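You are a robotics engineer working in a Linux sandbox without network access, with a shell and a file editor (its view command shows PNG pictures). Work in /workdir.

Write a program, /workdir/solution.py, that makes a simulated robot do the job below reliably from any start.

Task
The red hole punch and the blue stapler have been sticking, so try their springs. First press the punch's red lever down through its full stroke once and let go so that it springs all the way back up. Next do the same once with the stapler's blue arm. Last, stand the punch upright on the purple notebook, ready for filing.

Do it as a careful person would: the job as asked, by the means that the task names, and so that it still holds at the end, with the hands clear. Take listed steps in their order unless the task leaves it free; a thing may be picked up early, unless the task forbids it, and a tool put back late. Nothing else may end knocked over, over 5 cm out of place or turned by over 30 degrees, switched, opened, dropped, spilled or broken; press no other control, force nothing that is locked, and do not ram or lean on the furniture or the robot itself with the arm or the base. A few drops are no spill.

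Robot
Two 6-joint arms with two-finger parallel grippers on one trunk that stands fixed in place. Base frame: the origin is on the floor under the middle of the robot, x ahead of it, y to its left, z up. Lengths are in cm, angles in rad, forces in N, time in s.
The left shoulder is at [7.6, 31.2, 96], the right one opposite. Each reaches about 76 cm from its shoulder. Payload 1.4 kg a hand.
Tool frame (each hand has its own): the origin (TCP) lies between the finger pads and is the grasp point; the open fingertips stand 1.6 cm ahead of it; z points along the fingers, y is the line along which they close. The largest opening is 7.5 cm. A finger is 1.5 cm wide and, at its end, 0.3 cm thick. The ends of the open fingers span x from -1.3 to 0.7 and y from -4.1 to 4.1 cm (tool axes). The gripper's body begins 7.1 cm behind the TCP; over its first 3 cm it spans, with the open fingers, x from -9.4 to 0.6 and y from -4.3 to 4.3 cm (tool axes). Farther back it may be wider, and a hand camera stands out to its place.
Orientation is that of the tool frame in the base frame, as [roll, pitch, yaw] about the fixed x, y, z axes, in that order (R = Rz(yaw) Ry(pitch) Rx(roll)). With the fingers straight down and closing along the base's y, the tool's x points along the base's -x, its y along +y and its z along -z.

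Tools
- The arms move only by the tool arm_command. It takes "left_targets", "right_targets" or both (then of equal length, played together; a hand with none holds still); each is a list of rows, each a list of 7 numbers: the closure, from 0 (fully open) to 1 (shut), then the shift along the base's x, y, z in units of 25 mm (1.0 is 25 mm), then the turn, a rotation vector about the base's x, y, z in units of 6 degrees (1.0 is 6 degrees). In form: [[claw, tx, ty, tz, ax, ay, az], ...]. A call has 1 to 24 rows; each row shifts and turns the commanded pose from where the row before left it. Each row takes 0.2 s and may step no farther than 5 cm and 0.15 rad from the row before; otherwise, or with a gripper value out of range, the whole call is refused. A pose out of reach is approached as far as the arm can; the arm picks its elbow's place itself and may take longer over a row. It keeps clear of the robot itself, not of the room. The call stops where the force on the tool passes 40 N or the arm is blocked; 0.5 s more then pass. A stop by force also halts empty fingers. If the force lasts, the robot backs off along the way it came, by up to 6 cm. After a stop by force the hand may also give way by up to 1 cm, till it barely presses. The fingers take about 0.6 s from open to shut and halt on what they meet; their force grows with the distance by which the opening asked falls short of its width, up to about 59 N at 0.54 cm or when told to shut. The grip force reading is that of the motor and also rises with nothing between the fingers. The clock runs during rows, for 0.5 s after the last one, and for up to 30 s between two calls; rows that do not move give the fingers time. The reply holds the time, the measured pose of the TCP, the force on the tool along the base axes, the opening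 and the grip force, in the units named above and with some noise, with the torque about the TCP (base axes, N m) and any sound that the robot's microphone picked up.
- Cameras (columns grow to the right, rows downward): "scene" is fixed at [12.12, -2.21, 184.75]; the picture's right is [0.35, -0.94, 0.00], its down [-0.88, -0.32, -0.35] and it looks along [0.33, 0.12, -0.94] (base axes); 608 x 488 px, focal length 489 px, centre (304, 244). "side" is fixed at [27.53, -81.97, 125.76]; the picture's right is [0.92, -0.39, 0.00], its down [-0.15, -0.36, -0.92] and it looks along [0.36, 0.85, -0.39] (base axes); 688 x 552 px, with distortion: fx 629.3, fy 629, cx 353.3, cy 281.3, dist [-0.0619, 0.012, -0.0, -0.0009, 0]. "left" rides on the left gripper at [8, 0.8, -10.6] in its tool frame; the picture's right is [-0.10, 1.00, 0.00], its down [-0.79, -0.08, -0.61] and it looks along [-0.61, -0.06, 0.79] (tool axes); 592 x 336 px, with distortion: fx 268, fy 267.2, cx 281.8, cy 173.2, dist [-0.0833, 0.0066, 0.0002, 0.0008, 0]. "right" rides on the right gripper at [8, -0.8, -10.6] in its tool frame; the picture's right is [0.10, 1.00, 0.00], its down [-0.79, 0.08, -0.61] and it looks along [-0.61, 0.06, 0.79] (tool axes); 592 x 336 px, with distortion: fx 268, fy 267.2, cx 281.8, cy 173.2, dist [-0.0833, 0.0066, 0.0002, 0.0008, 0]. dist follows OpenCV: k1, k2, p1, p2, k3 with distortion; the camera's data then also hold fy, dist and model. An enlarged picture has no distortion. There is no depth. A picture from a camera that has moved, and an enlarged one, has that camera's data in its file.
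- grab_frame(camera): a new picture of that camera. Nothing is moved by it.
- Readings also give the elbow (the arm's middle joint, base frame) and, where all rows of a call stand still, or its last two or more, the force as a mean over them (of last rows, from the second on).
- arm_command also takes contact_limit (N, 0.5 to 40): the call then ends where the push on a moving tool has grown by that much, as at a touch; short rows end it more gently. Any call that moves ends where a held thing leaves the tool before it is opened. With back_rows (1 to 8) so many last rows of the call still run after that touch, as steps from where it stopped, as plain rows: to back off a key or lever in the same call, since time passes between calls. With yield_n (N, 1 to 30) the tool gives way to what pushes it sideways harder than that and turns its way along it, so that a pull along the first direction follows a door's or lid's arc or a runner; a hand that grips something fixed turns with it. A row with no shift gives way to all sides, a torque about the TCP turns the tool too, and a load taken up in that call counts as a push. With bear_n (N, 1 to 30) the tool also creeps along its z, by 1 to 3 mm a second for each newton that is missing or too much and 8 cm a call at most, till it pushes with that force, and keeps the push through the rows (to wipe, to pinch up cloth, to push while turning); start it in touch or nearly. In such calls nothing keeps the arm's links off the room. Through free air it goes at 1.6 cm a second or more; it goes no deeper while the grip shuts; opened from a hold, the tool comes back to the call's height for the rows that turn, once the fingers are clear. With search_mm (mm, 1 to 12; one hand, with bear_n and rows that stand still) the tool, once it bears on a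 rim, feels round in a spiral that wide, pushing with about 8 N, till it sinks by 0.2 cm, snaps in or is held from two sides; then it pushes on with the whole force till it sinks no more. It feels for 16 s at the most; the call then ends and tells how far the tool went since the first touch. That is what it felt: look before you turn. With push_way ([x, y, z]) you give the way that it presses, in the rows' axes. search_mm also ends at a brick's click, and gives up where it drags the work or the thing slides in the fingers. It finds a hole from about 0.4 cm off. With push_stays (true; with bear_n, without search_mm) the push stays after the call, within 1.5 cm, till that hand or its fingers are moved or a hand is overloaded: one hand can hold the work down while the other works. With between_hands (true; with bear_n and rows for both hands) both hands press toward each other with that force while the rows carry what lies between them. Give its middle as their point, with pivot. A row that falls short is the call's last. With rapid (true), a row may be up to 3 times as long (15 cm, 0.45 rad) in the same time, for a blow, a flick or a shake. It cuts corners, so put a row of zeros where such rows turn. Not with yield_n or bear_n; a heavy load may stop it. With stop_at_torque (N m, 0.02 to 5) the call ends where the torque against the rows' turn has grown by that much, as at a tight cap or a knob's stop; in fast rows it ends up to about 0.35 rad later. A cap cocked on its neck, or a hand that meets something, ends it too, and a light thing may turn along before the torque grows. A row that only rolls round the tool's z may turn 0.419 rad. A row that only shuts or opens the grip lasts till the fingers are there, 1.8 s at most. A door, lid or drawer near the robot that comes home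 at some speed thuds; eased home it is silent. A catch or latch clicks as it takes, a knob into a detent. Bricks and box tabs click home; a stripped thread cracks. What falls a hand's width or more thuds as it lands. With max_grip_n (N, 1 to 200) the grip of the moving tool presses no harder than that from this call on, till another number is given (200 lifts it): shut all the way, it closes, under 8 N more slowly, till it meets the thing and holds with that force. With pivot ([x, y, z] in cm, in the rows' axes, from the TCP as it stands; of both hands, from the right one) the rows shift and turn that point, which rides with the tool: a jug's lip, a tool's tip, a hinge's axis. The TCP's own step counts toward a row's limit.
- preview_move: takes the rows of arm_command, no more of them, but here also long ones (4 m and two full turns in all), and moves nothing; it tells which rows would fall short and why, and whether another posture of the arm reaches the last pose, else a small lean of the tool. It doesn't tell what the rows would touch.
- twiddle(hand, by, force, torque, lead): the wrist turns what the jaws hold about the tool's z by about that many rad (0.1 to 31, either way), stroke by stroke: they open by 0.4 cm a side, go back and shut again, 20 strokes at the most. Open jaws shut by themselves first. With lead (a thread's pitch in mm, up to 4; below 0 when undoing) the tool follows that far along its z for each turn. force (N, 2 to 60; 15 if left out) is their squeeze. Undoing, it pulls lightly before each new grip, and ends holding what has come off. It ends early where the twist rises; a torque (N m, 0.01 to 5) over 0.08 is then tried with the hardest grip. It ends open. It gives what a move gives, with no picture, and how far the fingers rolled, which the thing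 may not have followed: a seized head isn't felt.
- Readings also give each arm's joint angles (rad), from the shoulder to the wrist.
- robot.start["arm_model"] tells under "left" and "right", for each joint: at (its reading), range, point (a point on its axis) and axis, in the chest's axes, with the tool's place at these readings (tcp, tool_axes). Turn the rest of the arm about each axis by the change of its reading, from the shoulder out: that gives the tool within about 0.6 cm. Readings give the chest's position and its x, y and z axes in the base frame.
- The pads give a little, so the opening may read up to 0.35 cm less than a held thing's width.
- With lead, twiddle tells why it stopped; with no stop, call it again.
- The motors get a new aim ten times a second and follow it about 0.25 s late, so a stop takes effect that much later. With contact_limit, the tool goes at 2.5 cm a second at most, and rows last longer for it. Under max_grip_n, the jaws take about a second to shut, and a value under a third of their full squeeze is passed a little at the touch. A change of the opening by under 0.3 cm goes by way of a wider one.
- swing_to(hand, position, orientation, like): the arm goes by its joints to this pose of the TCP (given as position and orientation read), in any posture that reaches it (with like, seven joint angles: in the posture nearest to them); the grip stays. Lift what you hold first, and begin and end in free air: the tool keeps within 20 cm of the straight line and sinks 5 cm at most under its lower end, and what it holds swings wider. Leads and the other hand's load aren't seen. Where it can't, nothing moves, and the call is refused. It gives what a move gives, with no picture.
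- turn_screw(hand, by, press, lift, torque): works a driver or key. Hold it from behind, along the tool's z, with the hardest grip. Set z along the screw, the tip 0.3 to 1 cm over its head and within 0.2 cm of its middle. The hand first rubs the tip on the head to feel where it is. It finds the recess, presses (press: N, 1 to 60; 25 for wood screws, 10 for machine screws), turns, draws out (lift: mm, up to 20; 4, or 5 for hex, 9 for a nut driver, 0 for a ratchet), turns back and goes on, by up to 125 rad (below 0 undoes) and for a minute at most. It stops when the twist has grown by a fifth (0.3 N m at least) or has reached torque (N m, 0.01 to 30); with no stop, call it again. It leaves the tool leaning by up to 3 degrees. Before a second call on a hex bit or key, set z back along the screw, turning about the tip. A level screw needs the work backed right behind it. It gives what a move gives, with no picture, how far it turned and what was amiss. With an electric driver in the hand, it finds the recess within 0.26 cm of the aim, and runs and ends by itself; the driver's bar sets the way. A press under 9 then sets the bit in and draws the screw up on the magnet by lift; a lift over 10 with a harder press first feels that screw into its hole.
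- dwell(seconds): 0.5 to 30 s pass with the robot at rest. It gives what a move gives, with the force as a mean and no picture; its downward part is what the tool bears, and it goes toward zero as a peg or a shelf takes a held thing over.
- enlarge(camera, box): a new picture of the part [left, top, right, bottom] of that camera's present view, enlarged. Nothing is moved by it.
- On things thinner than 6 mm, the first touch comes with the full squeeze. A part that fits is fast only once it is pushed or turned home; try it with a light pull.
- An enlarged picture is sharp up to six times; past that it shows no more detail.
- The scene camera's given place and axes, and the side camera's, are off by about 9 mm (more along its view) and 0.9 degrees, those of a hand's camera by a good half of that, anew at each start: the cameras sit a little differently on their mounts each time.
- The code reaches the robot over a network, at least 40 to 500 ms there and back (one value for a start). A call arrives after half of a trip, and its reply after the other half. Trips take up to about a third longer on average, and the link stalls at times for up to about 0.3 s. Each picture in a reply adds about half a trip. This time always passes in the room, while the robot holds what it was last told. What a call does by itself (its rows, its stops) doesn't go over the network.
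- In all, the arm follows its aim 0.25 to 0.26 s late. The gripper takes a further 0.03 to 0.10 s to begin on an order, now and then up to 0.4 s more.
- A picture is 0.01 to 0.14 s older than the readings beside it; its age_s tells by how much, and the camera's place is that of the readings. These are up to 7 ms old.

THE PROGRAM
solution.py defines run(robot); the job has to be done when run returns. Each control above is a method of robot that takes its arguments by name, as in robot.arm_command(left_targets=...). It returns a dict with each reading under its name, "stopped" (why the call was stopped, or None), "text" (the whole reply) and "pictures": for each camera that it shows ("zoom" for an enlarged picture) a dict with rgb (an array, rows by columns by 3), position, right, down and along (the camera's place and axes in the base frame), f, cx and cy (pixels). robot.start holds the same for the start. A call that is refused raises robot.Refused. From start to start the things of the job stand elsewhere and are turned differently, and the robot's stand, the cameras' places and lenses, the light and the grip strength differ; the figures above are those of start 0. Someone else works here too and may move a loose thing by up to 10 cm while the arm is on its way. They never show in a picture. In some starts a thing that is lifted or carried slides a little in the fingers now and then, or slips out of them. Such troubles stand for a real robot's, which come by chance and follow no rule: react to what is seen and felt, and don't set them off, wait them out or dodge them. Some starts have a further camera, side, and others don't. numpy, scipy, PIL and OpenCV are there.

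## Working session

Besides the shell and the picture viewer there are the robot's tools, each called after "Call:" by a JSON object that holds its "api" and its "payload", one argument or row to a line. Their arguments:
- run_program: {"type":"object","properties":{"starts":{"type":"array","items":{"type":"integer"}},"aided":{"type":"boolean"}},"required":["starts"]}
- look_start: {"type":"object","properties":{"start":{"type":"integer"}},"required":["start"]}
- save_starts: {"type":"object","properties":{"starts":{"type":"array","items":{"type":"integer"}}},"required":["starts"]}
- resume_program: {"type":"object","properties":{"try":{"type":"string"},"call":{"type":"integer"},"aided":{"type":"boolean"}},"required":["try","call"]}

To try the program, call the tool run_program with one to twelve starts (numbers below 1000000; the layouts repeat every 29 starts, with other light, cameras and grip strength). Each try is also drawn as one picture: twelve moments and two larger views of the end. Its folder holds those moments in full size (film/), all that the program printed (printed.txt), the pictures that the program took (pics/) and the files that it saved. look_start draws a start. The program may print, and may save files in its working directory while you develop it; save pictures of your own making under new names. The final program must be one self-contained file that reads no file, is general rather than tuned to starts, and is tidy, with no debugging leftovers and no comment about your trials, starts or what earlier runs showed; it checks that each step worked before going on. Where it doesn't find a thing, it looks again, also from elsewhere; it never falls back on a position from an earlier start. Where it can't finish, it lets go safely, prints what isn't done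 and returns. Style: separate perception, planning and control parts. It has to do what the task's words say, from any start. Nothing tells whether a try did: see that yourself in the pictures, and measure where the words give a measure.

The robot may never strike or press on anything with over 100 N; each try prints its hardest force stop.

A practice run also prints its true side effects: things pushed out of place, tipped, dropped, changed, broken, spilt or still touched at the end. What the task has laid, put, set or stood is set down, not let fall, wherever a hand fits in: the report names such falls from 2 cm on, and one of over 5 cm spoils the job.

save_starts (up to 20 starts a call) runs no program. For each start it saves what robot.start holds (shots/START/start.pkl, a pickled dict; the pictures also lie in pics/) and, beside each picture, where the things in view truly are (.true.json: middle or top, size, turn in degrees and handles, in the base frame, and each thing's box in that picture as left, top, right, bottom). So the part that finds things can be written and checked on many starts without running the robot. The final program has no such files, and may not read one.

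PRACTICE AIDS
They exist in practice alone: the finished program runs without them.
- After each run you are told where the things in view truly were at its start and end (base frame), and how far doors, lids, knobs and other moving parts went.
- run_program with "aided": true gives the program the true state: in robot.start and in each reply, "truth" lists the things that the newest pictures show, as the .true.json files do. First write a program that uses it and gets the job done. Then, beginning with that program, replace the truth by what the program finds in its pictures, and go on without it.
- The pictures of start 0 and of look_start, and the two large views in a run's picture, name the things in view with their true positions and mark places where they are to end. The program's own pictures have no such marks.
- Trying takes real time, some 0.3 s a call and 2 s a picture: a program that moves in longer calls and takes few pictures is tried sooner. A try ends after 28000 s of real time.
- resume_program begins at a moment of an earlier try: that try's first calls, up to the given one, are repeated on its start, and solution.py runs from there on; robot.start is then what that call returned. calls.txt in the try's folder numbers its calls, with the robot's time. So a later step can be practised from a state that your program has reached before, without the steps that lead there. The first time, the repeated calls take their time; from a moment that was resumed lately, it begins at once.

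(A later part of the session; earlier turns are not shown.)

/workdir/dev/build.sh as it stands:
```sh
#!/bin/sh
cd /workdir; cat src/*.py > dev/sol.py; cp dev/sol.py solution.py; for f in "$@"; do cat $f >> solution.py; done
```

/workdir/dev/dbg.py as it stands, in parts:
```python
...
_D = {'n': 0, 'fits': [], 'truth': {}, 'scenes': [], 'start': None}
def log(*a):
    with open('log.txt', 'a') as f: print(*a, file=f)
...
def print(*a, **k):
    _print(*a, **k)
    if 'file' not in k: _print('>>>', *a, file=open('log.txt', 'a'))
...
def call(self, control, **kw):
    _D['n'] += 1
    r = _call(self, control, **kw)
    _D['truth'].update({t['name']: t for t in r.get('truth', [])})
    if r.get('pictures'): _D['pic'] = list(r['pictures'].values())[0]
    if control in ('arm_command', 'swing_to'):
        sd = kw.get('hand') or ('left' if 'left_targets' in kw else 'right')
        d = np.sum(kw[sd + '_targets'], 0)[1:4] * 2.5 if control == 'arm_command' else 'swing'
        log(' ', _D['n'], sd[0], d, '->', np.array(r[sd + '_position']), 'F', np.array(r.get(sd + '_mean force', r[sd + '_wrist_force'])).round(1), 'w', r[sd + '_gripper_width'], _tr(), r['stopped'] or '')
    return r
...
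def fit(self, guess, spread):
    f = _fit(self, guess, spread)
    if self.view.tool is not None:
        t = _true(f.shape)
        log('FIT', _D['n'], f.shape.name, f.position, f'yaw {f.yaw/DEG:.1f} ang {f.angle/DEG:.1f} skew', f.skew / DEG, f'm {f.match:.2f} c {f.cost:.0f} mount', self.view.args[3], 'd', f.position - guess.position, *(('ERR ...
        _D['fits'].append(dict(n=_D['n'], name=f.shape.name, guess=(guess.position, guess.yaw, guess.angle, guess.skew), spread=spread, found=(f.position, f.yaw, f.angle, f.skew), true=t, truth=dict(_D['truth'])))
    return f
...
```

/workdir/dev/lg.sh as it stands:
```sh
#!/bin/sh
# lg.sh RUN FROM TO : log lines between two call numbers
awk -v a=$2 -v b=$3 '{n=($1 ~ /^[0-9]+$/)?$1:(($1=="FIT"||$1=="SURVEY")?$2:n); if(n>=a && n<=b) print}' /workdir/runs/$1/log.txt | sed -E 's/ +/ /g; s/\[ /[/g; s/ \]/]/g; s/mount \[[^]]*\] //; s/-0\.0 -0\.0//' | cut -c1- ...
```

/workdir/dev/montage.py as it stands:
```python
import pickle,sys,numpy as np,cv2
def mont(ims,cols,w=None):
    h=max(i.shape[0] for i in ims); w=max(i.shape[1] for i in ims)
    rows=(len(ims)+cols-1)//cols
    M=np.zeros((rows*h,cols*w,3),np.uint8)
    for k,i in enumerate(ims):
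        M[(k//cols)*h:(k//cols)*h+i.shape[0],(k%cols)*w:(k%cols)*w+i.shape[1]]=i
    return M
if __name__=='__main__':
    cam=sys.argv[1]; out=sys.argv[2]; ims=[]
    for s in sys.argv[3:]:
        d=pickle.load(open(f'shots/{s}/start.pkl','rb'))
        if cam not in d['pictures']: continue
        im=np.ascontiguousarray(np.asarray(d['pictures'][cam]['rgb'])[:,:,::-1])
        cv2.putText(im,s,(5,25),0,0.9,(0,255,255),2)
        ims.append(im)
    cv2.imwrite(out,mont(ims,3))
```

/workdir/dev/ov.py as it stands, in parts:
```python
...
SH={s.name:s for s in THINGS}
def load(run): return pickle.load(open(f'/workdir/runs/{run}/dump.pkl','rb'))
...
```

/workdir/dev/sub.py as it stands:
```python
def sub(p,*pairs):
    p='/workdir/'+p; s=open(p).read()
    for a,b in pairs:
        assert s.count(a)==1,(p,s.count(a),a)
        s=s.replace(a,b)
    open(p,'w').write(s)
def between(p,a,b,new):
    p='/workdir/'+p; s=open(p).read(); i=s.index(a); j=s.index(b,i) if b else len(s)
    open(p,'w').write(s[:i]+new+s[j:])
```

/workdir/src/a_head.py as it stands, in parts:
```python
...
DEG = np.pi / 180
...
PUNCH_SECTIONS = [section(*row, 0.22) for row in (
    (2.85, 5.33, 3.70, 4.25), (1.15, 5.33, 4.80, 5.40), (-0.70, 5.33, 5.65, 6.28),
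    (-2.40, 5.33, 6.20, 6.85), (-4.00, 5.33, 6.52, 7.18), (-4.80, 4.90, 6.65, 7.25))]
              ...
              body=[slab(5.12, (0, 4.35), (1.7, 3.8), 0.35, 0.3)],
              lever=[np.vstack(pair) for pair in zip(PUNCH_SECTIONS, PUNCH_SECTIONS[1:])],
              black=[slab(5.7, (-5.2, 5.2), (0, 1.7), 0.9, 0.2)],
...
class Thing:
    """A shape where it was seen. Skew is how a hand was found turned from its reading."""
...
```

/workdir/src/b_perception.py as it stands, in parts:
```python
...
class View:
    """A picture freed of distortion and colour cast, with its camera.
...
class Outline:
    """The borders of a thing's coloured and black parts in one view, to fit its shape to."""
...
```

View /workdir/dev/m1.png

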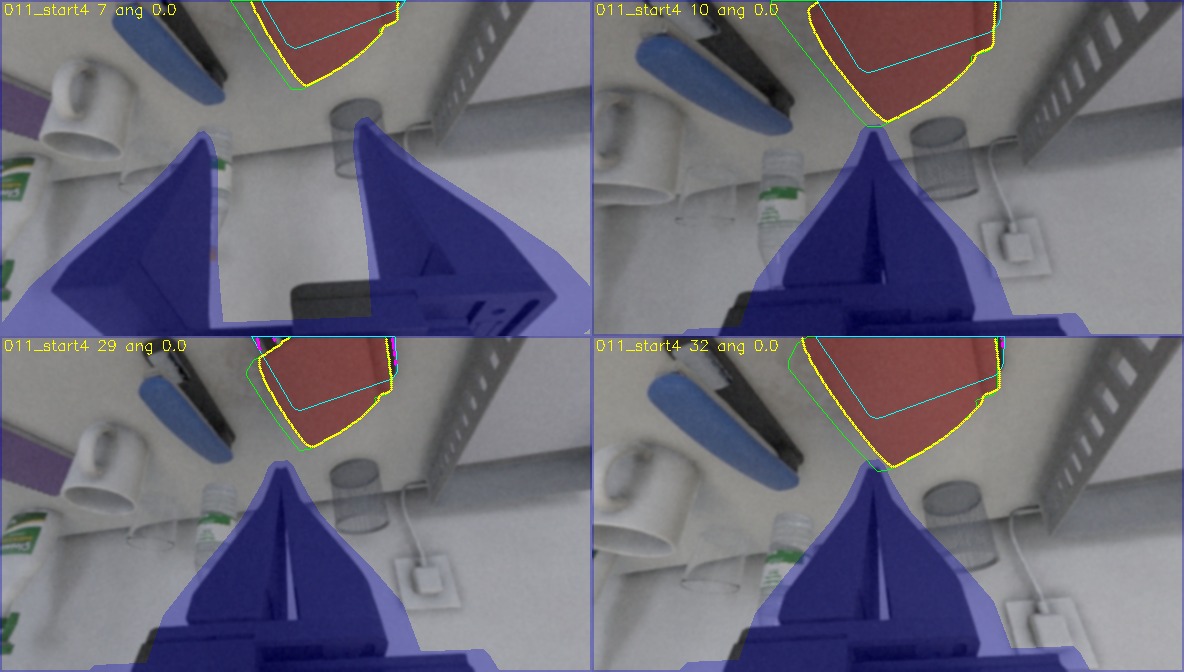

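```bash
cd /workdir && sh dev/lg.sh 011_start4 81 122 150 | grep -v "^FIT" | awk 'NR<8 || NR>22'; python3 - <<'EOF'
import sys; sys.path.insert(0,'dev')
from sub import sub,between
sub('src/a_head.py',('''lever=[np.vstack(pair) for pair in zip(PUNCH_SECTIONS, PUNCH_SECTIONS[1:])]''','''lever=[np.vstack(PUNCH_SECTIONS[k:k + 3]) for k in range(4)]'''))
sub('dev/dbg.py',('''        log(' ', _D['n'], sd[0]''','''        _D.setdefault('moves', []).append((_D['n'], control, sd, kw, {k[len(sd) + 1:]: v for k, v in r.items() if k.startswith(sd)}, r['stopped']))
        log(' ', _D['n'], sd[0]'''))
EOF
sh dev/build.sh dev/dbg.py; cat > dev/refit.py <<'EOF'
from ov import *
for run in sys.argv[1:]:
    D=load(run); seen=set()
    for r in D['fits']:
        if r['n'] in seen or r['true'] is None or r['name']=='notebook': continue
        seen.add(r['n']); v=View(*D['views'][r['n']]); sh=SH[r['name']]; g=Thing(sh,*r['guess']); f=Outline(v,sh,g.position).fit(g,r['spread'])
        print(run,r['n'],sh.name,'was',r['found'][0]-r['true'][0],'now',f.position-r['true'][0],f'ang {f.angle/DEG:.1f} m {f.match:.2f}',f.skew/DEG)
EOF
cd dev; python3 refit.py 011_start4 | grep punch
```

```text
 81 r [0.94 1.89 0.18] -> [52.68 17.96 88.47] F [-4.4 -6. 2.3] w 4.21 P[56.3, 25.4, 81.9] y11 t0  
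 82 r [-0.38 -0.03 -1.38] -> [52.17 18.06 86.64] F [0.4 -1.1 0.9] w 4.21 P[56.3, 25.4, 81.9] y11 t0  
 83 r [0.13 -0.13 0.45] -> [52.2 17.85 86.2] F [-2.1 -1.7 -0.6] w 4.21 P[56.3, 25.4, 81.9] y11 t0  
 84 r [0.1 0.08 0.89] -> [52.23 17.84 86.28] F [0.4 0.2 -1.4] w 4.21 P[56.3, 25.4, 81.9] y11 t0  
 85 r [0.07 0.09 0.81] -> [52.34 17.94 86.9] F [4.3 4.5 -3.8] w 4.21 P[56.3, 25.4, 81.9] y11 t0  
 87 r [1.99 3.19 -0.37] -> [54.54 20.93 88.] F [-2. -2.8 0.6] w 4.21 P[56.4, 25.4, 81.9] y11 t0  
 88 r [-0.21 0.2 -1.47] -> [54.32 21.34 87.01] F [-4. -5.6 0.7] w 4.21 P[56.4, 25.4, 81.9] y11 t0  
 104 r [0. 0. -1.] -> [54.02 20.64 94.39] F [-0.6 -0.6 -0.6] w 0.9 P[55.7, 25.5, 90.1] y11 t3 (far_down -5 side 1)  
 105 r [0. 0. -1.] -> [54.04 20.67 93.41] F [-0.7 -0.4 -1.] w 0.9 P[55.8, 25.5, 89.1] y11 t3 (far_down -4 side 0)  
 106 r [0. 0. -1.] -> [54.04 20.65 92.5] F [-0.2 0.6 -0.8] w 0.9 P[55.8, 25.5, 88.2] y11 t3 (far_down -4 side 1)  
 107 r [0. 0. -1.] -> [54.01 20.65 91.44] F [-0.7 -0.2 -0.6] w 0.9 P[55.7, 25.5, 87.1] y11 t3 (far_down -5 side 1)  
 108 r [0. 0. -1.] -> [53.96 20.6 90.48] F [-1.4 -1.1 -0.4] w 0.9 P[55.7, 25.4, 86.1] y11 t3 (far_down -4 side 1)  
 109 r [0. 0. -1.] -> [53.9 20.53 89.2] F [-3. -2.8 -0.6] w 0.9 P[55.6, 25.3, 84.8] y11 t3 (far_down -3 side 0)  
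 110 r [0. 0. -1.] -> [53.8 20.47 88.07] F [-4.4 -4.4 0.2] w 0.9 P[55.5, 25.2, 83.7] y11 t3 (far_down -3 side 0)  
 111 r [0. 0. -1.] -> [53.74 20.36 86.85] F [-4.3 -4.1 -0.1] w 0.9 P[55.4, 25.0, 82.4] y11 t3 (far_down -3 side -1)  
 112 r [0. 0. -1.] -> [53.74 20.4 86.56] F [-5.5 -6.1 1.3] w 0.9 P[55.5, 25.1, 82.2] y11 t3 (far_down -3 side 1)  
 113 r [0. 0. -1.] -> [53.86 20.55 86.56] F [-5.1 -5.5 2.] w 0.9 P[55.7, 25.3, 82.4] y11 t5 (far_down -4 side 2)  
 114 r [0. 0. -1.] -> [53.93 20.63 86.57] F [-5.9 -6.3 3.1] w 0.9 P[55.8, 25.5, 82.6] y11 t6 (far_down -5 side 3)  
 115 r [0. 0. -1.] -> [54. 20.81 86.52] F [-6.2 -6.9 4.1] w 0.9 P[56.0, 25.8, 82.8] y11 t7 (far_down -7 side 4) 0.4 -0.0 
 116 r [0. 0. 0.] -> [54.09 20.89 87.77] F [-3.9 -3.6 1.7] w 4.23 P[56.0, 25.6, 81.9] y12 t0  
 117 r [-3.68 -5.36 0.14] -> [50.54 15.64 87.58] F [3. 4. -4.3] w 4.21 P[56.0, 25.6, 81.9] y12 t0  
>>> Trying again: the right arm stopped: stopped in row 3 (right hand): the arm was blocked; the commanded pose is now the measured one
 118 r [0. 0. 8.92] -> [50.69 15.67 97.07] F [2.7 3.4 -2.7] w 4.21 P[56.0, 25.6, 81.9] y12 t0  
 119 r swing -> [21.96 -51.89 99.58] F [-2. 2.4 -3.5] w 4.21 P[56.0, 25.6, 81.9] y12 t0  
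SURVEY 121 hole punch [56.29 25.53 80.] y11 m0.97; notebook [57.76 -21.34 79.97] y105 m0.96; stapler [59.22 9.86 79.99] y-91 m0.95; off [-0.97 0.88 0.
PLAN right d-46/m10/n final [57.76 -21.34 81.27] yaw -70 h 13.8
 122 r swing -> [49.66 16.43 97.03] F [-5.9 -7.4 1.3] w 4.21 P[56.0, 25.6, 81.9] y12 t0  
011_start4 7 hole punch was [-1.81 -0.83  0.71] now [ 0.66  0.39 -0.37] ang 0.0 m 0.98 [-0.95 -1.78  0.11]
011_start4 10 hole punch was [-1.89 -0.73  0.63] now [ 0.    0.12 -0.43] ang 0.0 m 0.99 [-0.83  0.09  0.53]
011_start4 29 hole punch was [ 0.01 -0.12  1.49] now [-0.08  0.81 -0.23] ang 0.0 m 0.98 [ 0.79 -0.28  0.48]
011_start4 32 hole punch was [ 0.59 -0.02  1.3 ] now [0.16 0.57 0.02] ang 0.0 m 0.98 [ 0.38 -2.27  2.5 ]
011_start4 47 hole punch was [-0.26 -0.43  0.02] now [ 0.07  0.08 -0.35] ang 18.0 m 0.98 [ 0.79 -1.64  2.43]
011_start4 49 hole punch was [ 0.73 -0.22  1.36] now [0.5  0.58 0.6 ] ang 1.4 m 0.98 [ 2.21 -6.25  3.26]
011_start4 76 hole punch was [ 0.94 -0.02 -0.72] now [ 0.89  0.02 -0.72] ang 0.0 m 0.97 [ 0.5  -1.46  1.2 ]
011_start4 80 hole punch was [ 0.5  -0.36 -0.34] now [ 0.5  -0.35 -0.34] ang -0.0 m 0.90 [-0.52 -1.88  1.58]
011_start4 86 hole punch was [ 0.5  -0.31 -0.28] now [ 0.5  -0.31 -0.29] ang -0.0 m 0.91 [-0.88 -1.61  2.02]
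011_start4 123 hole punch was [ 1.04 -0.07 -0.63] now [ 1.04 -0.07 -0.64] ang 0.0 m 0.96 [ 0.51 -1.7   0.93]
011_start4 126 hole punch was [ 0.5  -0.51 -0.42] now [ 0.53 -0.51 -0.36] ang 0.0 m 0.91 [-0.57 -2.01  1.49]
011_start4 129 hole punch was [ 0.58 -0.37 -0.21] now [ 0.58 -0.37 -0.21] ang -0.0 m 0.90 [-0.32 -2.55  1.26]
```

```bash
cd /workdir && sh dev/lg.sh 011_start4 89 100 190; grep -n "blocked" runs/011_start4/log.txt | cut -c1-60; sh dev/lg.sh 011_start4 130 150 150 | grep -v FIT
```

```text
 89 r [0.01 -0.21 -0.48] -> [54.34 21.28 86.68] F [-2. -2. 1.3] w 4.21 P[56.4, 25.4, 81.9] y11 t0  
 90 r [0. 0. 0.] -> [54.49 21.45 87.41] F [-2.6 -3. 1.4] w 0.9 P[56.3, 25.4, 82.6] y10 t6 (far_down 2 side -5)  
 91 r [0. 0. 5.08] -> [54.08 21.05 88.46] F [3.1 3.2 -4.9] w 0.9 P[55.7, 24.7, 83.1] y9 t10 (far_down 5 side -9)  
 92 r [0.25 0.08 11.99] -> [53.85 20.8 95.14] F [-4.9 -4.8 -6.] w 0.9 P[55.0, 25.1, 89.9] y11 t8 (far_down 2 side -7)  
 93 r [0.48 0.33 5.31] -> [54.27 21.39 95.88] F [-0.2 1.5 -1.8] w 0.9 P[55.5, 25.8, 90.8] y11 t7 (far_down 0 side -7)  stopped in row 3 (right hand): the arm was blocked; the commanded pose 
 94 r [0. 0. 5.07] -> [54.15 21.27 96.91] F [-0.8 -0.8 -7.7] w 0.9 P[55.2, 25.4, 91.4] y11 t11 (far_down 3 side -10)  
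 95 r [0. 0. 4.04] -> [54.58 21.66 101.99] F [-0.6 -0.4 -6.6] w 0.9 P[55.7, 26.0, 96.6] y11 t9 (far_down 3 side -9)  
 96 r [-0.25 -0.53 -1.54] -> [54.51 21.55 101.77] F [8.1 8.4 -3.8] w 0.9 P[56.2, 26.5, 97.3] y11 t4 (far_down -5 side 0)  
 97 r [-0.18 -0.42 -1.32] -> [54.2 20.99 99.82] F [3.2 5.4 -2.4] w 0.9 P[55.8, 25.9, 95.2] y11 t3 (far_down -3 side -1)  
 98 r [0. 0. -1.] -> [54.12 20.9 99.68] F [1.1 1.9 -1.7] w 0.9 P[55.8, 25.8, 95.3] y11 t3 (far_down -3 side 0)  
 99 r [0. 0. -1.] -> [54.08 20.85 99.38] F [-1.1 -0.6 -0.9] w 0.9 P[55.8, 25.8, 95.1] y11 t4 (far_down -4 side 1)  
 100 r [0. 0. -1.] -> [54.12 20.82 98.44] F [0.8 1.2 -0.7] w 0.9 P[55.8, 25.7, 94.1] y11 t4 (far_down -3 side 1)  
100:  93 r [0.48 0.33 5.31] -> [54.27 21.39 95.88] F [-0.2  
125:>>> Trying again: the right arm stopped: stopped in row 
 130 r [2.24 3.1 -0.25] -> [54.34 21.13 86.75] F [-2.6 -3.9 3.4] w 4.21 P[56.0, 25.6, 81.9] y12 t0  
 131 r [0. 0. 0.] -> [54.38 21.48 87.5] F [-2.4 -2.8 1.5] w 0.9 P[55.9, 25.6, 82.6] y10 t6 (far_down 3 side -5)  
 132 r [0. 0. 5.08] -> [54.02 21.04 88.58] F [2.9 3.4 -5.2] w 0.9 P[55.3, 24.8, 83.2] y9 t10 (far_down 6 side -9)  
 133 r [0.21 0.16 11.87] -> [53.72 20.95 94.79] F [-0.8 -0.9 -7.1] w 0.9 P[54.6, 25.3, 89.4] y11 t9 (far_down 3 side -8)  
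 134 r [0.51 0.25 5.66] -> [54.77 21.9 100.25] F [2.7 3.3 -7.] w 0.9 P[56.1, 26.9, 95.6] y12 t3 (far_down -3 side -1)  
 136 r [-1.85 -9.63 0.2] -> [53.04 12.56 102.59] F [3.2 3. -8.1] w 0.9 P[56.3, 15.9, 98.3] y-9 t4 (far_down -1 side 3)  
 137 r [-0.49 -9.44 -2.14] -> [52.41 3.04 101.97] F [6.5 6.6 -5.6] w 0.9 P[56.3, 5.0, 97.8] y-28 t3 (far_down -1 side 2)  
 138 r [0.19 -8.9 -1.52] -> [52.67 -5.96 101.56] F [4.9 4.4 -4.1] w 0.9 P[56.8, -5.4, 97.5] y-46 t3 (far_down -2 side 1)  
 139 r [0.44 -8.88 -1.11] -> [53.19 -14.7 101.22] F [1. 1.7 -2.8] w 0.9 P[57.2, -15.8, 97.2] y-64 t3 (far_down -2 side 1)  
 140 r [0.34 -4.66 -0.77] -> [53.33 -19.62 100.53] F [-1.9 -0.8 -7.7] w 0.9 P[57.0, -21.4, 96.4] y-73 t1 (far_down -2 side 0)  
 142 r [0.2 0.26 -9.08] -> [53.59 -19.41 92.64] F [-0.8 0.8 -1.2] w 0.9 P[57.3, -21.2, 88.6] y-73 t3 (far_down -3 side -1)  
 143 r [-0.06 0.05 -1.19] -> [53.41 -19.47 91.5] F [-0.3 0.6 -1.1] w 0.9 P[57.1, -21.3, 87.4] y-73 t1 (far_down -2 side 0)  
 145 r [0. 0. -1.] -> [53.41 -19.46 90.55] F [-0.8 0.3 -0.9] w 0.9 P[57.1, -21.3, 86.4] y-73 t2 (far_down -2 side 0)  
 146 r [0. 0. -1.] -> [53.39 -19.48 89.54] F [-0.9 0.2 -1.2] w 0.9 P[57.2, -21.1, 85.3] y-69 t2 (far_down -1 side -1)  
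 147 r [0. 0. -1.] -> [53.33 -19.5 88.45] F [-1.6 -0.5 -0.1] w 0.9 P[57.2, -21.1, 84.3] y-69 t2 (far_down -3 side -1)  
 148 r [0. 0. -1.] -> [53.29 -19.54 87.6] F [-2.1 -0.7 -0.] w 0.9 P[57.1, -21.2, 83.4] y-69 t2 (far_down -1 side -1)  
 149 r [0. 0. -1.] -> [53.33 -19.58 87.49] F [-4.7 -1.6 2.9] w 0.9 P[57.2, -21.2, 83.4] y-69 t2 (far_down -2 side -1) 0.1 -0.0 
 150 r [0. 0. -1.] -> [53.46 -19.5 87.1] F [-4.5 -1.5 4.4] w 0.9 P[57.3, -21.2, 83.3] y-70 t1 (far_down -3 side 0) 2.5 -0.0 
```

```bash
cd /workdir && python3 dev/ov.py 011_start4:141,144 011_start13:68,71
```

```text
(no output)
```

View /workdir/dev/m1.png

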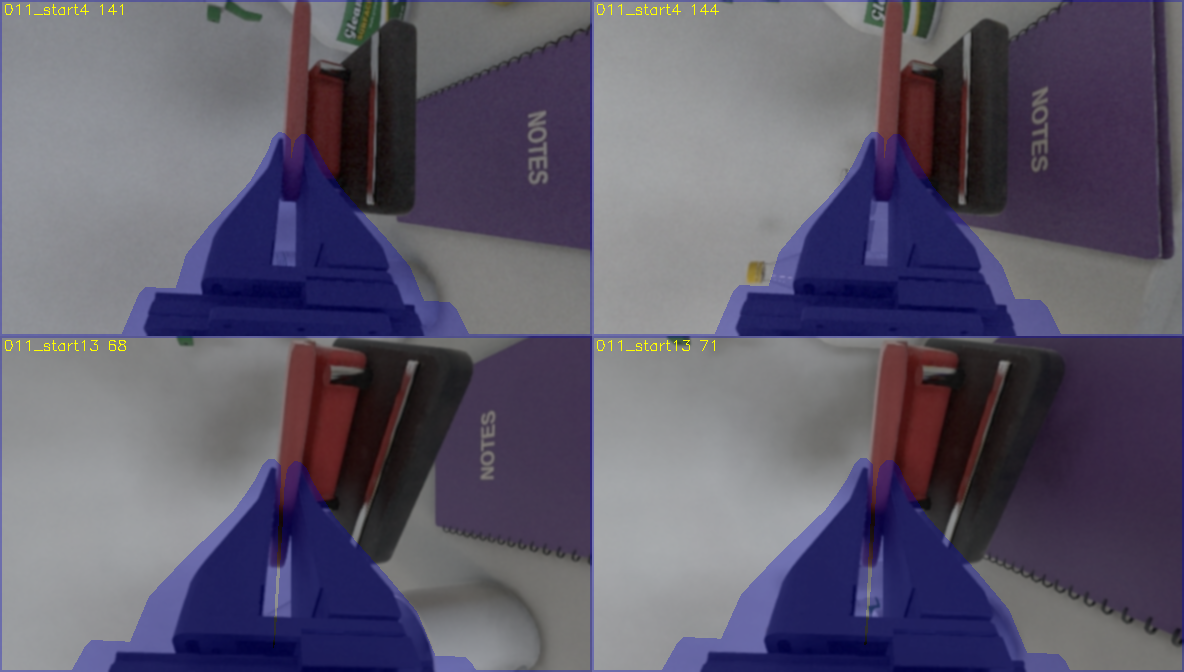

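```bash
cd /workdir && ls && wc -l src/* dev/*.py && cat src/a_head.py src/b_perception.py
```

```text
dev
pics
runs
shots
solution.py
src
start0
   179 src/a_head.py
   278 src/b_perception.py
   255 src/c_planning.py
   183 src/d_control.py
   204 src/e_task.py
    86 dev/dbg.py
    18 dev/exp1.py
    35 dev/exp2.py
    41 dev/exp3.py
    21 dev/exp4.py
    37 dev/feas.py
    82 dev/fitgeo.py
    96 dev/fitgeo2.py
    83 dev/lib0.py
    12 dev/m.py
    17 dev/montage.py
     4 dev/only_survey.py
    30 dev/ov.py
     7 dev/refit.py
  1099 dev/sol.py
     9 dev/sub.py
    11 dev/t1.py
    14 dev/t_edge.py
    13 dev/t_k.py
    13 dev/t_map.py
    24 dev/t_perc.py
    32 dev/t_plan.py
    25 dev/tips.py
    22 dev/tips2.py
  2930 total
"""Press the hole punch and the stapler once each, then stand the punch on the notebook.

Lengths are in cm, angles in rad, forces in N. A pose is a 4 x 4 matrix in the base frame.
A thing's own frame has its origin under its middle and z up; where it has a lever,
y points from the pressed end to the hinge.
"""
from contextlib import suppress
from dataclasses import dataclass, field, replace
from itertools import product

import cv2
import numpy as np
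from scipy import ndimage
from scipy.optimize import least_squares
from scipy.spatial import ConvexHull
from scipy.spatial.transform import Rotation

X, Y, Z = np.eye(3)
DEG = np.pi / 180


class Setback(Exception):
    """A step did not go as planned; it may be tried anew after a fresh look."""


class GiveUp(Exception):
    """The job cannot be finished."""


# ============================================================================ geometry

def unit(vector):
    return np.asarray(vector, float) / np.linalg.norm(vector)


def turn(axis, angle):
    """Rotation matrix about a unit axis; a stack of them for an array of angles."""
    return Rotation.from_rotvec(np.multiply.outer(angle, axis)).as_matrix()


def pose(rotation=np.eye(3), position=(0, 0, 0)):
    matrix = np.eye(4)
    matrix[:3, :3], matrix[:3, 3] = rotation, position
    return matrix


def shifted(matrix, shift):
    return pose(position=shift) @ matrix


def turn_about(rotation, point):
    return pose(rotation, point - rotation @ point)


def apply(matrix, points):
    """Points moved by a pose, or by each pose of a stack."""
    moved = np.asarray(points, float) @ np.swapaxes(matrix[..., :3, :3], -1, -2)
    return moved + (matrix[..., None, :3, 3] if matrix.ndim > 2 else matrix[:3, 3])


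def gap(start, end):
    """Shift and rotation vector that lead from one pose to another."""
    return end[:3, 3] - start[:3, 3], Rotation.from_matrix(end[:3, :3] @ start[:3, :3].T).as_rotvec()


def wrap(angle):
    return (angle + np.pi) % (2 * np.pi) - np.pi


def grid(xs, ys, zs):
    return np.array(list(product(xs, ys, zs)), float)


# ============================================================================ shapes

@dataclass(frozen=True, eq=False)
class Shape:
    """A thing as convex pieces: coloured and fixed, coloured and hinged, black, and mirroring."""
    name: str
    hue: float
    size: tuple
    body: list
    lever: list = field(default_factory=list)
    black: list = field(default_factory=list)
    chrome: list = field(default_factory=list)
    pivot: np.ndarray = None
    stroke: float = 0.0
    button: np.ndarray = None
    press_force: float = 0.0

    def swing(self, angle):
        """Motion of the lever when it is pressed by this angle."""
        return turn_about(turn(X, angle), self.pivot) if self.lever else np.eye(4)

    def coloured(self, angle):
        swing = self.swing(angle)
        return self.body + [apply(swing, piece) for piece in self.lever]


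def slab(half_x, ys, zs, radius, bevel):
    """A box with rounded upright corners and a bevelled top."""
    levels = ((zs[0], radius), (zs[1] - bevel, radius), (zs[1], radius - bevel))
    return np.array([[sx * (half_x - radius + r * np.cos(a)), y + sy * (r * np.sin(a) - radius), z]
                     for sx in (-1, 1) for sy, y in zip((-1, 1), ys)
                     for a in np.linspace(0, np.pi / 2, 4) for z, r in levels])


def section(y, half_width, bottom, top, crown):
    """Cross-section of a lever with a flat underside and an arched top."""
    return np.array([[u * half_width, y, top - crown * u * u] for u in (-1, -0.6, 0, 0.6, 1)]
                    + [[-half_width, y, bottom], [half_width, y, bottom]])


PUNCH_SECTIONS = [section(*row, 0.22) for row in (
    (2.85, 5.33, 3.70, 4.25), (1.15, 5.33, 4.80, 5.40), (-0.70, 5.33, 5.65, 6.28),
    (-2.40, 5.33, 6.20, 6.85), (-4.00, 5.33, 6.52, 7.18), (-4.80, 4.90, 6.65, 7.25))]
STAPLER_SECTIONS = [section(*row) for row in (
    (-6.85, 0.70, 4.45, 5.35, 0.4), (-6.35, 1.52, 4.40, 5.68, 0.7), (-4.50, 1.72, 4.30, 5.80, 0.7),
    (-1.00, 1.78, 4.10, 5.68, 0.7), (3.00, 1.76, 3.80, 5.00, 0.7), (6.70, 1.65, 3.25, 4.02, 0.6),
    (7.20, 1.00, 3.15, 3.50, 0.3))]

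PUNCH = Shape("hole punch", hue=2, size=(11.5, 10.5, 7.3),
              body=[slab(5.12, (0, 4.35), (1.7, 3.8), 0.35, 0.3)],
              lever=[np.vstack(PUNCH_SECTIONS[k:k + 3]) for k in range(4)],
              black=[slab(5.7, (-5.2, 5.2), (0, 1.7), 0.9, 0.2)],
              chrome=[grid((-5.1, 5.1), (-3.85, -3.3), (1.7, 1.9))],
              pivot=np.array([0, 2.85, 3.4]), stroke=16 * DEG,
              button=np.array([0, -3.0, 7.0]), press_force=23)
STAPLER = Shape("stapler", hue=221, size=(3.8, 15.0, 5.9), body=[],
                lever=[np.vstack(STAPLER_SECTIONS)],
                black=[slab(1.9, (-7.5, 7.5), (0, 0.55), 1.2, 0.2), slab(1.5, (3.8, 7.0), (0, 3.2), 0.3, 0.1)],
                pivot=np.array([0, 5.9, 2.4]), stroke=9 * DEG,
                button=np.array([0, -4.0, 5.8]), press_force=15)
NOTEBOOK = Shape("notebook", hue=266, size=(15.0, 21.0, 1.3),
                 body=[grid((-7.4, 7.4), (-10.5, 10.5), (1.1, 1.3))])
THINGS = (PUNCH, STAPLER, NOTEBOOK)
PUNCH_PINS = grid((-4.5, 4.5), (-0.7, 0), (1.7, 5.0))

FULL_OPENING = 7.5
FINGERTIP = np.array([0, 0, 1.6])
FINGER_PROFILE = np.array([(-7.1, -9.0, 2.9), (-5.7, -9.0, 2.9), (-4.4, -6.6, 2.3),
                           (-2.4, -3.9, 1.3), (0.0, -1.8, 0.6), (1.6, -0.7, 0.3)])
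RAIL = grid(np.linspace(-9.4, 0.6, 5), np.linspace(-4.3, 4.3, 3), (-10.1, -7.1))


def finger_points(opening, side, steps=8):
    """Points on one finger in the tool frame; the profile gives z, far x and thickness."""
    points = []
    for z in np.linspace(-7.1, 1.6, steps):
        far, thickness = (np.interp(z, FINGER_PROFILE[:, 0], FINGER_PROFILE[:, k]) for k in (1, 2))
        points.append(grid(np.linspace(far, 0.7, steps // 2),
                           side * (opening / 2 + np.array([0, thickness])), [z]))
    return np.vstack(points)


@dataclass(frozen=True, eq=False)
class Thing:
    """A shape where it was seen. Skew is how a hand was found turned from its reading."""
    shape: Shape
    position: np.ndarray
    yaw: float
    angle: float = 0.0
    skew: np.ndarray = field(default_factory=lambda: np.zeros(3))
    match: float = 0.0
    cost: float = np.inf

    @property
    def pose(self):
        return pose(turn(Z, self.yaw), self.position)

    def footprint(self, margin=0.0, steps=2):
        xs, ys = (np.linspace(-1, 1, steps) * (side / 2 + margin) for side in self.shape.size[:2])
        return apply(self.pose, grid(xs, ys, [0]))

    def covers(self, points, margin=0.0):
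        """Which of these points lie over the thing's footprint."""
        local = np.abs(apply(np.linalg.inv(self.pose), points)[..., :2])
        return (local <= np.array(self.shape.size[:2]) / 2 + margin).all(-1)


# ============================================================================ perception

TOP_HEIGHT = 80.0
WORK_AREA = np.array([[30.0, -70.0], [100.0, 70.0]])
GOOD_MATCH = 0.78


class View:
    """A picture freed of distortion and colour cast, with its camera.

    For a hand camera, tool is the hand's pose as read, and shift corrects the camera's mount.
    """

    def __init__(self, picture, tool=None, opening=0.0, shift=(0, 0, 0)):
        focal = picture["f"]
        self.lens = np.array([[focal, 0, picture["cx"] - 0.5],
                              [0, picture.get("fy", focal), picture["cy"] - 0.5], [0, 0, 1]])
        rgb = np.asarray(picture["rgb"], np.float32) / 255
        if picture.get("dist") is not None:
            rgb = cv2.undistort(rgb, self.lens, np.asarray(picture["dist"], float))
        rgb = cv2.GaussianBlur(rgb, (0, 0), 1.0)
        grey = rgb[np.ptp(rgb, axis=2) <= 0.3 * rgb.max(2)]
        if len(grey):
            tint = np.maximum(np.median(grey, 0), 1e-3)
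            rgb *= tint.mean() / tint
        self.rgb = rgb
        self.hsv = cv2.cvtColor(rgb, cv2.COLOR_RGB2HSV)
        axes = np.column_stack([picture["right"], picture["down"], picture["along"]])
        self.pose = pose(Rotation.from_matrix(axes).as_matrix(), picture["position"])
        self.tool = tool
        self.hidden = np.ones(rgb.shape[:2], bool)
        self.hidden[2:-2, 2:-2] = False
        if tool is not None:
            self.pose = shifted(self.pose, tool[:3, :3] @ shift)
            own = [piece for side in (-1, 1) for piece in self.slices(finger_points(opening, side))]
            gripper = self.draw([apply(tool, piece) for piece in own + [RAIL]])
            self.hidden |= ndimage.binary_dilation(gripper, iterations=6)

    @staticmethod
    def slices(finger):
        """A finger's points as convex pieces, each between two neighbouring cross-sections."""
        levels = np.unique(finger[:, 2])
        return [finger[(finger[:, 2] >= low) & (finger[:, 2] <= high)] for low, high in zip(levels, levels[1:])]

    def skewed(self, skew):
        """The camera's pose if the hand is turned by skew from its reading."""
        if self.tool is None:
            return self.pose
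        return turn_about(Rotation.from_rotvec(skew).as_matrix(), self.tool[:3, 3]) @ self.pose

    def project(self, points, camera=None):
        camera = self.pose if camera is None else camera
        local = (np.asarray(points, float) - camera[:3, 3]) @ camera[:3, :3]
        return local[..., :2] / np.maximum(local[..., 2:], 0.5) * np.diag(self.lens)[:2] + self.lens[:2, 2]

    def on_plane(self, pixels, height):
        """Where the rays through these pixels meet a level plane."""
        rays = np.column_stack([pixels, np.ones(len(pixels))]) @ np.linalg.inv(self.lens).T @ self.pose[:3, :3].T
        return self.pose[:3, 3] + rays * (height - self.pose[2, 3]) / np.minimum(rays[:, 2:], -1e-3)

    def pixels_per_cm(self, point):
        return self.lens[0, 0] / max((point - self.pose[:3, 3]) @ self.pose[:3, 2], 5.0)

    def draw(self, pieces, camera=None):
        canvas = np.zeros(self.hidden.shape, np.uint8)
        for piece in pieces:
            corners = np.clip(self.project(piece, camera), -1e4, 1e4).round().astype(np.int32)
            cv2.fillConvexPoly(canvas, cv2.convexHull(corners), 1)
        return canvas > 0

    def blobs(self, shape):
        """Masks of the patches that have the shape's colour, the largest first."""
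        hue, saturation, value = np.moveaxis(self.hsv, 2, 0)
        chroma = saturation * value
        mask = (np.abs(wrap((hue - shape.hue) * DEG)) < 22 * DEG) & (saturation > 0.22) & (chroma > 0.02)
        if mask.any():
            mask &= chroma > 0.3 * np.percentile(chroma[mask], 60)
        labels, _ = ndimage.label(ndimage.binary_opening(mask, np.ones((3, 3))))
        sizes = np.bincount(labels.ravel())[1:]
        return [labels == k + 1 for k in np.argsort(-sizes)[:5] if sizes[k] > 40]


def border(mask, skip=None, most=None):
    """Pixels along the border of a mask, without those under skip."""
    rings = cv2.findContours(mask.astype(np.uint8), cv2.RETR_LIST, cv2.CHAIN_APPROX_NONE)[0]
    points = np.vstack([np.zeros((0, 2), int)] + [ring[:, 0] for ring in rings if len(ring) > 20])
    if skip is not None:
        points = points[~skip[points[:, 1], points[:, 0]]]
    return points[::1 + len(points) // most if most else 1].astype(float)


def outside_by(points, corners):
    """How far each pixel lies outside the convex hull of the corners; negative inside."""
    hull = corners[cv2.convexHull(corners.astype(np.float32), returnPoints=False)[:, 0]]
    edges = np.roll(hull, -1, 0) - hull
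    normals = edges[:, ::-1] * [1, -1] / (np.hypot(*edges.T)[:, None] + 1e-9)
    return (points @ normals.T - (hull * normals).sum(1)).max(1)


class Outline:
    """The borders of a thing's coloured and black parts in one view, to fit its shape to."""

    def __init__(self, view, shape, near):
        self.view, self.shape = view, shape
        self.scale = view.pixels_per_cm(near)
        centre = view.project(near)[::-1]
        blobs = [blob for blob in view.blobs(shape)
                 if np.hypot(*(np.argwhere(blob) - centre).T).min() < 14 * self.scale]
        self.mask = np.zeros_like(view.hidden)
        for blob in blobs:
            if blob.sum() > 0.15 * blobs[0].sum():
                self.mask |= ndimage.binary_fill_holes(blob)
        self.coloured = border(self.mask, view.hidden, 160)
        self.black = np.zeros((0, 2))
        if shape.black and blobs:
            away = ndimage.distance_transform_edt(~self.mask)
            value = view.hsv[..., 2]
            around = (away > 0) & (away < 5 * self.scale)
            dark = ndimage.binary_opening(value < 0.52 * np.percentile(value[around], 75), iterations=2)
            whole = ndimage.binary_fill_holes(ndimage.binary_propagation(away < 4, mask=dark | (away < 4)))
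            self.black = border(whole, view.hidden | (away < 6) | (away > 8 * self.scale), 120)

    def misses(self, values):
        """Distances in cm of the border points from the outline at these values."""
        body, camera = pose(turn(Z, values[3]), values[:3]), self.view.skewed(values[5:])
        camera = np.linalg.inv(body) @ camera
        parts = ((self.coloured, self.shape.coloured(values[4]) + self.shape.chrome), (self.black, self.shape.black))
        return np.concatenate([np.min([outside_by(points, self.view.project(piece, camera)) for piece in pieces], 0)
                               for points, pieces in parts if len(points)]) / self.scale

    def fit(self, guess, spread):
        """The best pose near the guess; spread: doubt in place, height, yaw, lever and skew."""
        if len(self.coloured) < 25:
            return replace(guess, match=0.0, cost=np.inf)
        prior = np.r_[guess.position, guess.yaw, guess.angle, guess.skew]
        doubt = np.repeat(spread, (2, 1, 1, 1, 3))
        coloured = np.arange(len(self.coloured) + len(self.black)) < len(self.coloured)

        def residuals(steps, reach):
            misses = self.misses(prior + steps * doubt)
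            softened = np.sign(misses) * np.sqrt(np.log1p((misses / reach) ** 2))
            weights = np.where(coloured, 1.0, 0.7 if reach < 1 else 0.0)
            return np.r_[softened * weights * min(reach, 0.5) * 5, steps]

        steps = np.zeros(8)
        for reach in (2.0, 0.4, 0.12):
            result = least_squares(residuals, steps, args=(reach,), max_nfev=20, ftol=1e-4,
                                   jac=lambda at, reach: slopes(residuals, at, 1e-3 / np.maximum(doubt, 0.1), reach))
            steps = result.x
        values = prior + steps * doubt
        found = Thing(self.shape, values[:3], wrap(values[3]), values[4], values[5:], cost=result.cost)
        drawn = self.view.draw([apply(found.pose, piece) for piece in self.shape.coloured(found.angle)],
                               self.view.skewed(found.skew))
        seen = ~self.view.hidden
        return replace(found, match=(drawn & self.mask & seen).sum() / max(((drawn | self.mask) & seen).sum(), 1))


def slopes(function, at, deltas, *args):
    """Jacobian by forward differences."""
    here = function(at, *args)
    return np.column_stack([(function(at + step, *args) - here) / step.sum() for step in np.diag(deltas)])


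def spot(view, shape):
    """Rough pose of the patch that best suits the shape's colour and size, or None."""
    best, least = None, 1.0
    for blob in view.blobs(shape):
        ring = view.on_plane(border(blob), TOP_HEIGHT + 0.75 * shape.size[2])[:, :2]
        if not len(ring):
            continue
        middle, sides, angle = cv2.minAreaRect(ring.astype(np.float32))
        misfit = abs(np.log(max(sides[0] * sides[1], 1e-3) / (shape.size[0] * shape.size[1])))
        if misfit < least and (WORK_AREA[0] < middle).all() and (middle < WORK_AREA[1]).all():
            best, least = Thing(shape, np.array([*middle, TOP_HEIGHT]), angle * DEG), misfit
    return best


def locate(view, rough):
    """Pose of a thing standing on the top, trying each way that it may be facing."""
    outline = Outline(view, rough.shape, rough.position)
    skew = 1e-4 if view.tool is None else 3 * DEG
    fits = [outline.fit(replace(rough, yaw=rough.yaw + k * np.pi / 2), (4.0, 0.05, 15 * DEG, 1e-4, skew))
            for k in range(4 if rough.shape.lever else 2)]
    return min(fits, key=lambda fit: fit.cost)


def mount_shift(views):
    """Correction of a hand camera's place, from where it sees the open fingertips.

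    The views are from different places; what is dark in all of them is taken for fingers.
    """
    view = views[-1]
    light = np.max([each.hsv[..., 2] / np.median(each.hsv[..., 2]) for each in views], 0)
    apexes = apply(view.tool, grid([0.7], (-3.85, 3.85), [1.55]))
    seen = []
    for u, v in view.project(apexes).astype(int):
        window = light[v - 28:v + 50, u - 28:u + 28]
        labels, count = ndimage.label(window < np.percentile(window, (8, 70)).mean())
        if not count:
            return None
        rows, columns = np.nonzero(labels == 1 + np.argmax(np.bincount(labels.ravel())[1:]))
        seen.append([u - 28 + columns[rows <= rows.min() + 2].mean(), v - 28.5 + rows.min()])
    result = least_squares(lambda shift: (view.project(apexes - view.tool[:3, :3] @ shift) - seen).ravel(), np.zeros(3))
    return result.x if np.abs(result.fun).max() < 2.0 and np.linalg.norm(result.x) < 2.2 else None


class Scene:
    """The things, and where the top is bare, from one view from above."""

    CELL = 0.4

    def __init__(self, view, things):
        self.things = {thing.shape: thing for thing in things}
        self.offset = np.zeros(3)
        xs, ys = (np.arange(low, high, self.CELL) for low, high in WORK_AREA.T)
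        cells = np.stack(np.meshgrid(xs, ys, [TOP_HEIGHT], indexing="ij"), -1)[:, :, 0]
        pixels = view.project(cells).astype(np.float32)

        def from_above(image):
            return cv2.remap(np.float32(image), pixels, None, cv2.INTER_LINEAR)

        pieces = [apply(thing.pose, piece) for thing in things
                  for piece in thing.shape.coloured(0) + thing.shape.black]
        known = ndimage.binary_dilation(from_above(view.draw(pieces)) > 0, iterations=3)
        seen = from_above(~view.hidden) > 0.99
        shade = np.log(from_above(view.rgb) + 0.01)
        slope = np.stack(np.gradient(shade, self.CELL, axis=(0, 1)))
        self.front = self.front_edge(slope[0], seen & ~known, cells, things)
        behind = cells[..., 0] - np.polyval(self.front, cells[..., 1])
        ring = ndimage.binary_dilation(known, iterations=8) & ~known & seen & (behind > 1)
        edges = np.linalg.norm(slope, axis=(0, 3))
        plain = (np.abs(shade - np.median(shade[ring], 0)).max(2) < 0.4) & (edges < 0.34) & seen
        labels, _ = ndimage.label(ndimage.binary_opening((plain | known) & (behind > 0.8), iterations=2))
        bare = np.isin(labels, labels[known & (labels > 0)])
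        labels, _ = ndimage.label(ndimage.binary_opening(~bare & (behind > 1.6)))
        clutter = (np.bincount(labels.ravel()) * self.CELL ** 2 > 6)[labels] & (labels > 0)
        self.to_clutter = ndimage.distance_transform_edt(~clutter) * self.CELL

    @staticmethod
    def front_edge(slope, usable, cells, things):
        """The line x = a y + b of the top's front edge: the first long edge in front of the things."""
        contrast = np.where(usable, np.linalg.norm(slope, axis=2), np.nan)
        xs, ys = cells[:, 0, 0], cells[0, :, 1]
        places = np.array([thing.position for thing in things])
        columns = np.flatnonzero((ys > places[:, 1].min() - 10) & (ys < places[:, 1].max() + 10))
        lines = []
        for lean, row in product(np.linspace(-0.1, 0.1, 21), np.flatnonzero(xs < places[:, 0].min() - 1)):
            rows = np.clip(np.round(row + lean * (columns - columns.mean())).astype(int), 0, len(xs) - 1)
            along = contrast[rows, columns]
            if np.isfinite(along).mean() > 0.3:
                lines.append((np.nanpercentile(along, 35), xs[row], lean))
        strong = [line for line in lines if line[0] > 0.11]
        if not strong:
            return np.array([0, places[:, 0].min() - 4])
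        nearest = max(line[1] for line in strong)
        _, x, lean = max(line for line in strong if line[1] > nearest - 1.2)
        return np.array([lean, x - lean * ys[columns].mean()])

    def __getitem__(self, shape):
        thing = self.things[shape]
        return replace(thing, position=thing.position + self.offset)

    def anchor(self, thing):
        """Shift the whole scene so that it agrees with a close look at one thing."""
        self.offset = thing.position - self.things[thing.shape].position

    def from_clutter(self, points):
        """Level distance from whatever else stands on the top."""
        cells = ((points - self.offset)[..., :2] - WORK_AREA[0]) / self.CELL
        cells = np.clip(cells.round().astype(int), 0, np.array(self.to_clutter.shape) - 1)
        return self.to_clutter[cells[..., 0], cells[..., 1]]

    def from_edge(self, points):
        """How far behind the top's front edge the points lie."""
        local = points - self.offset
        return local[..., 0] - np.polyval(self.front, local[..., 1])
```

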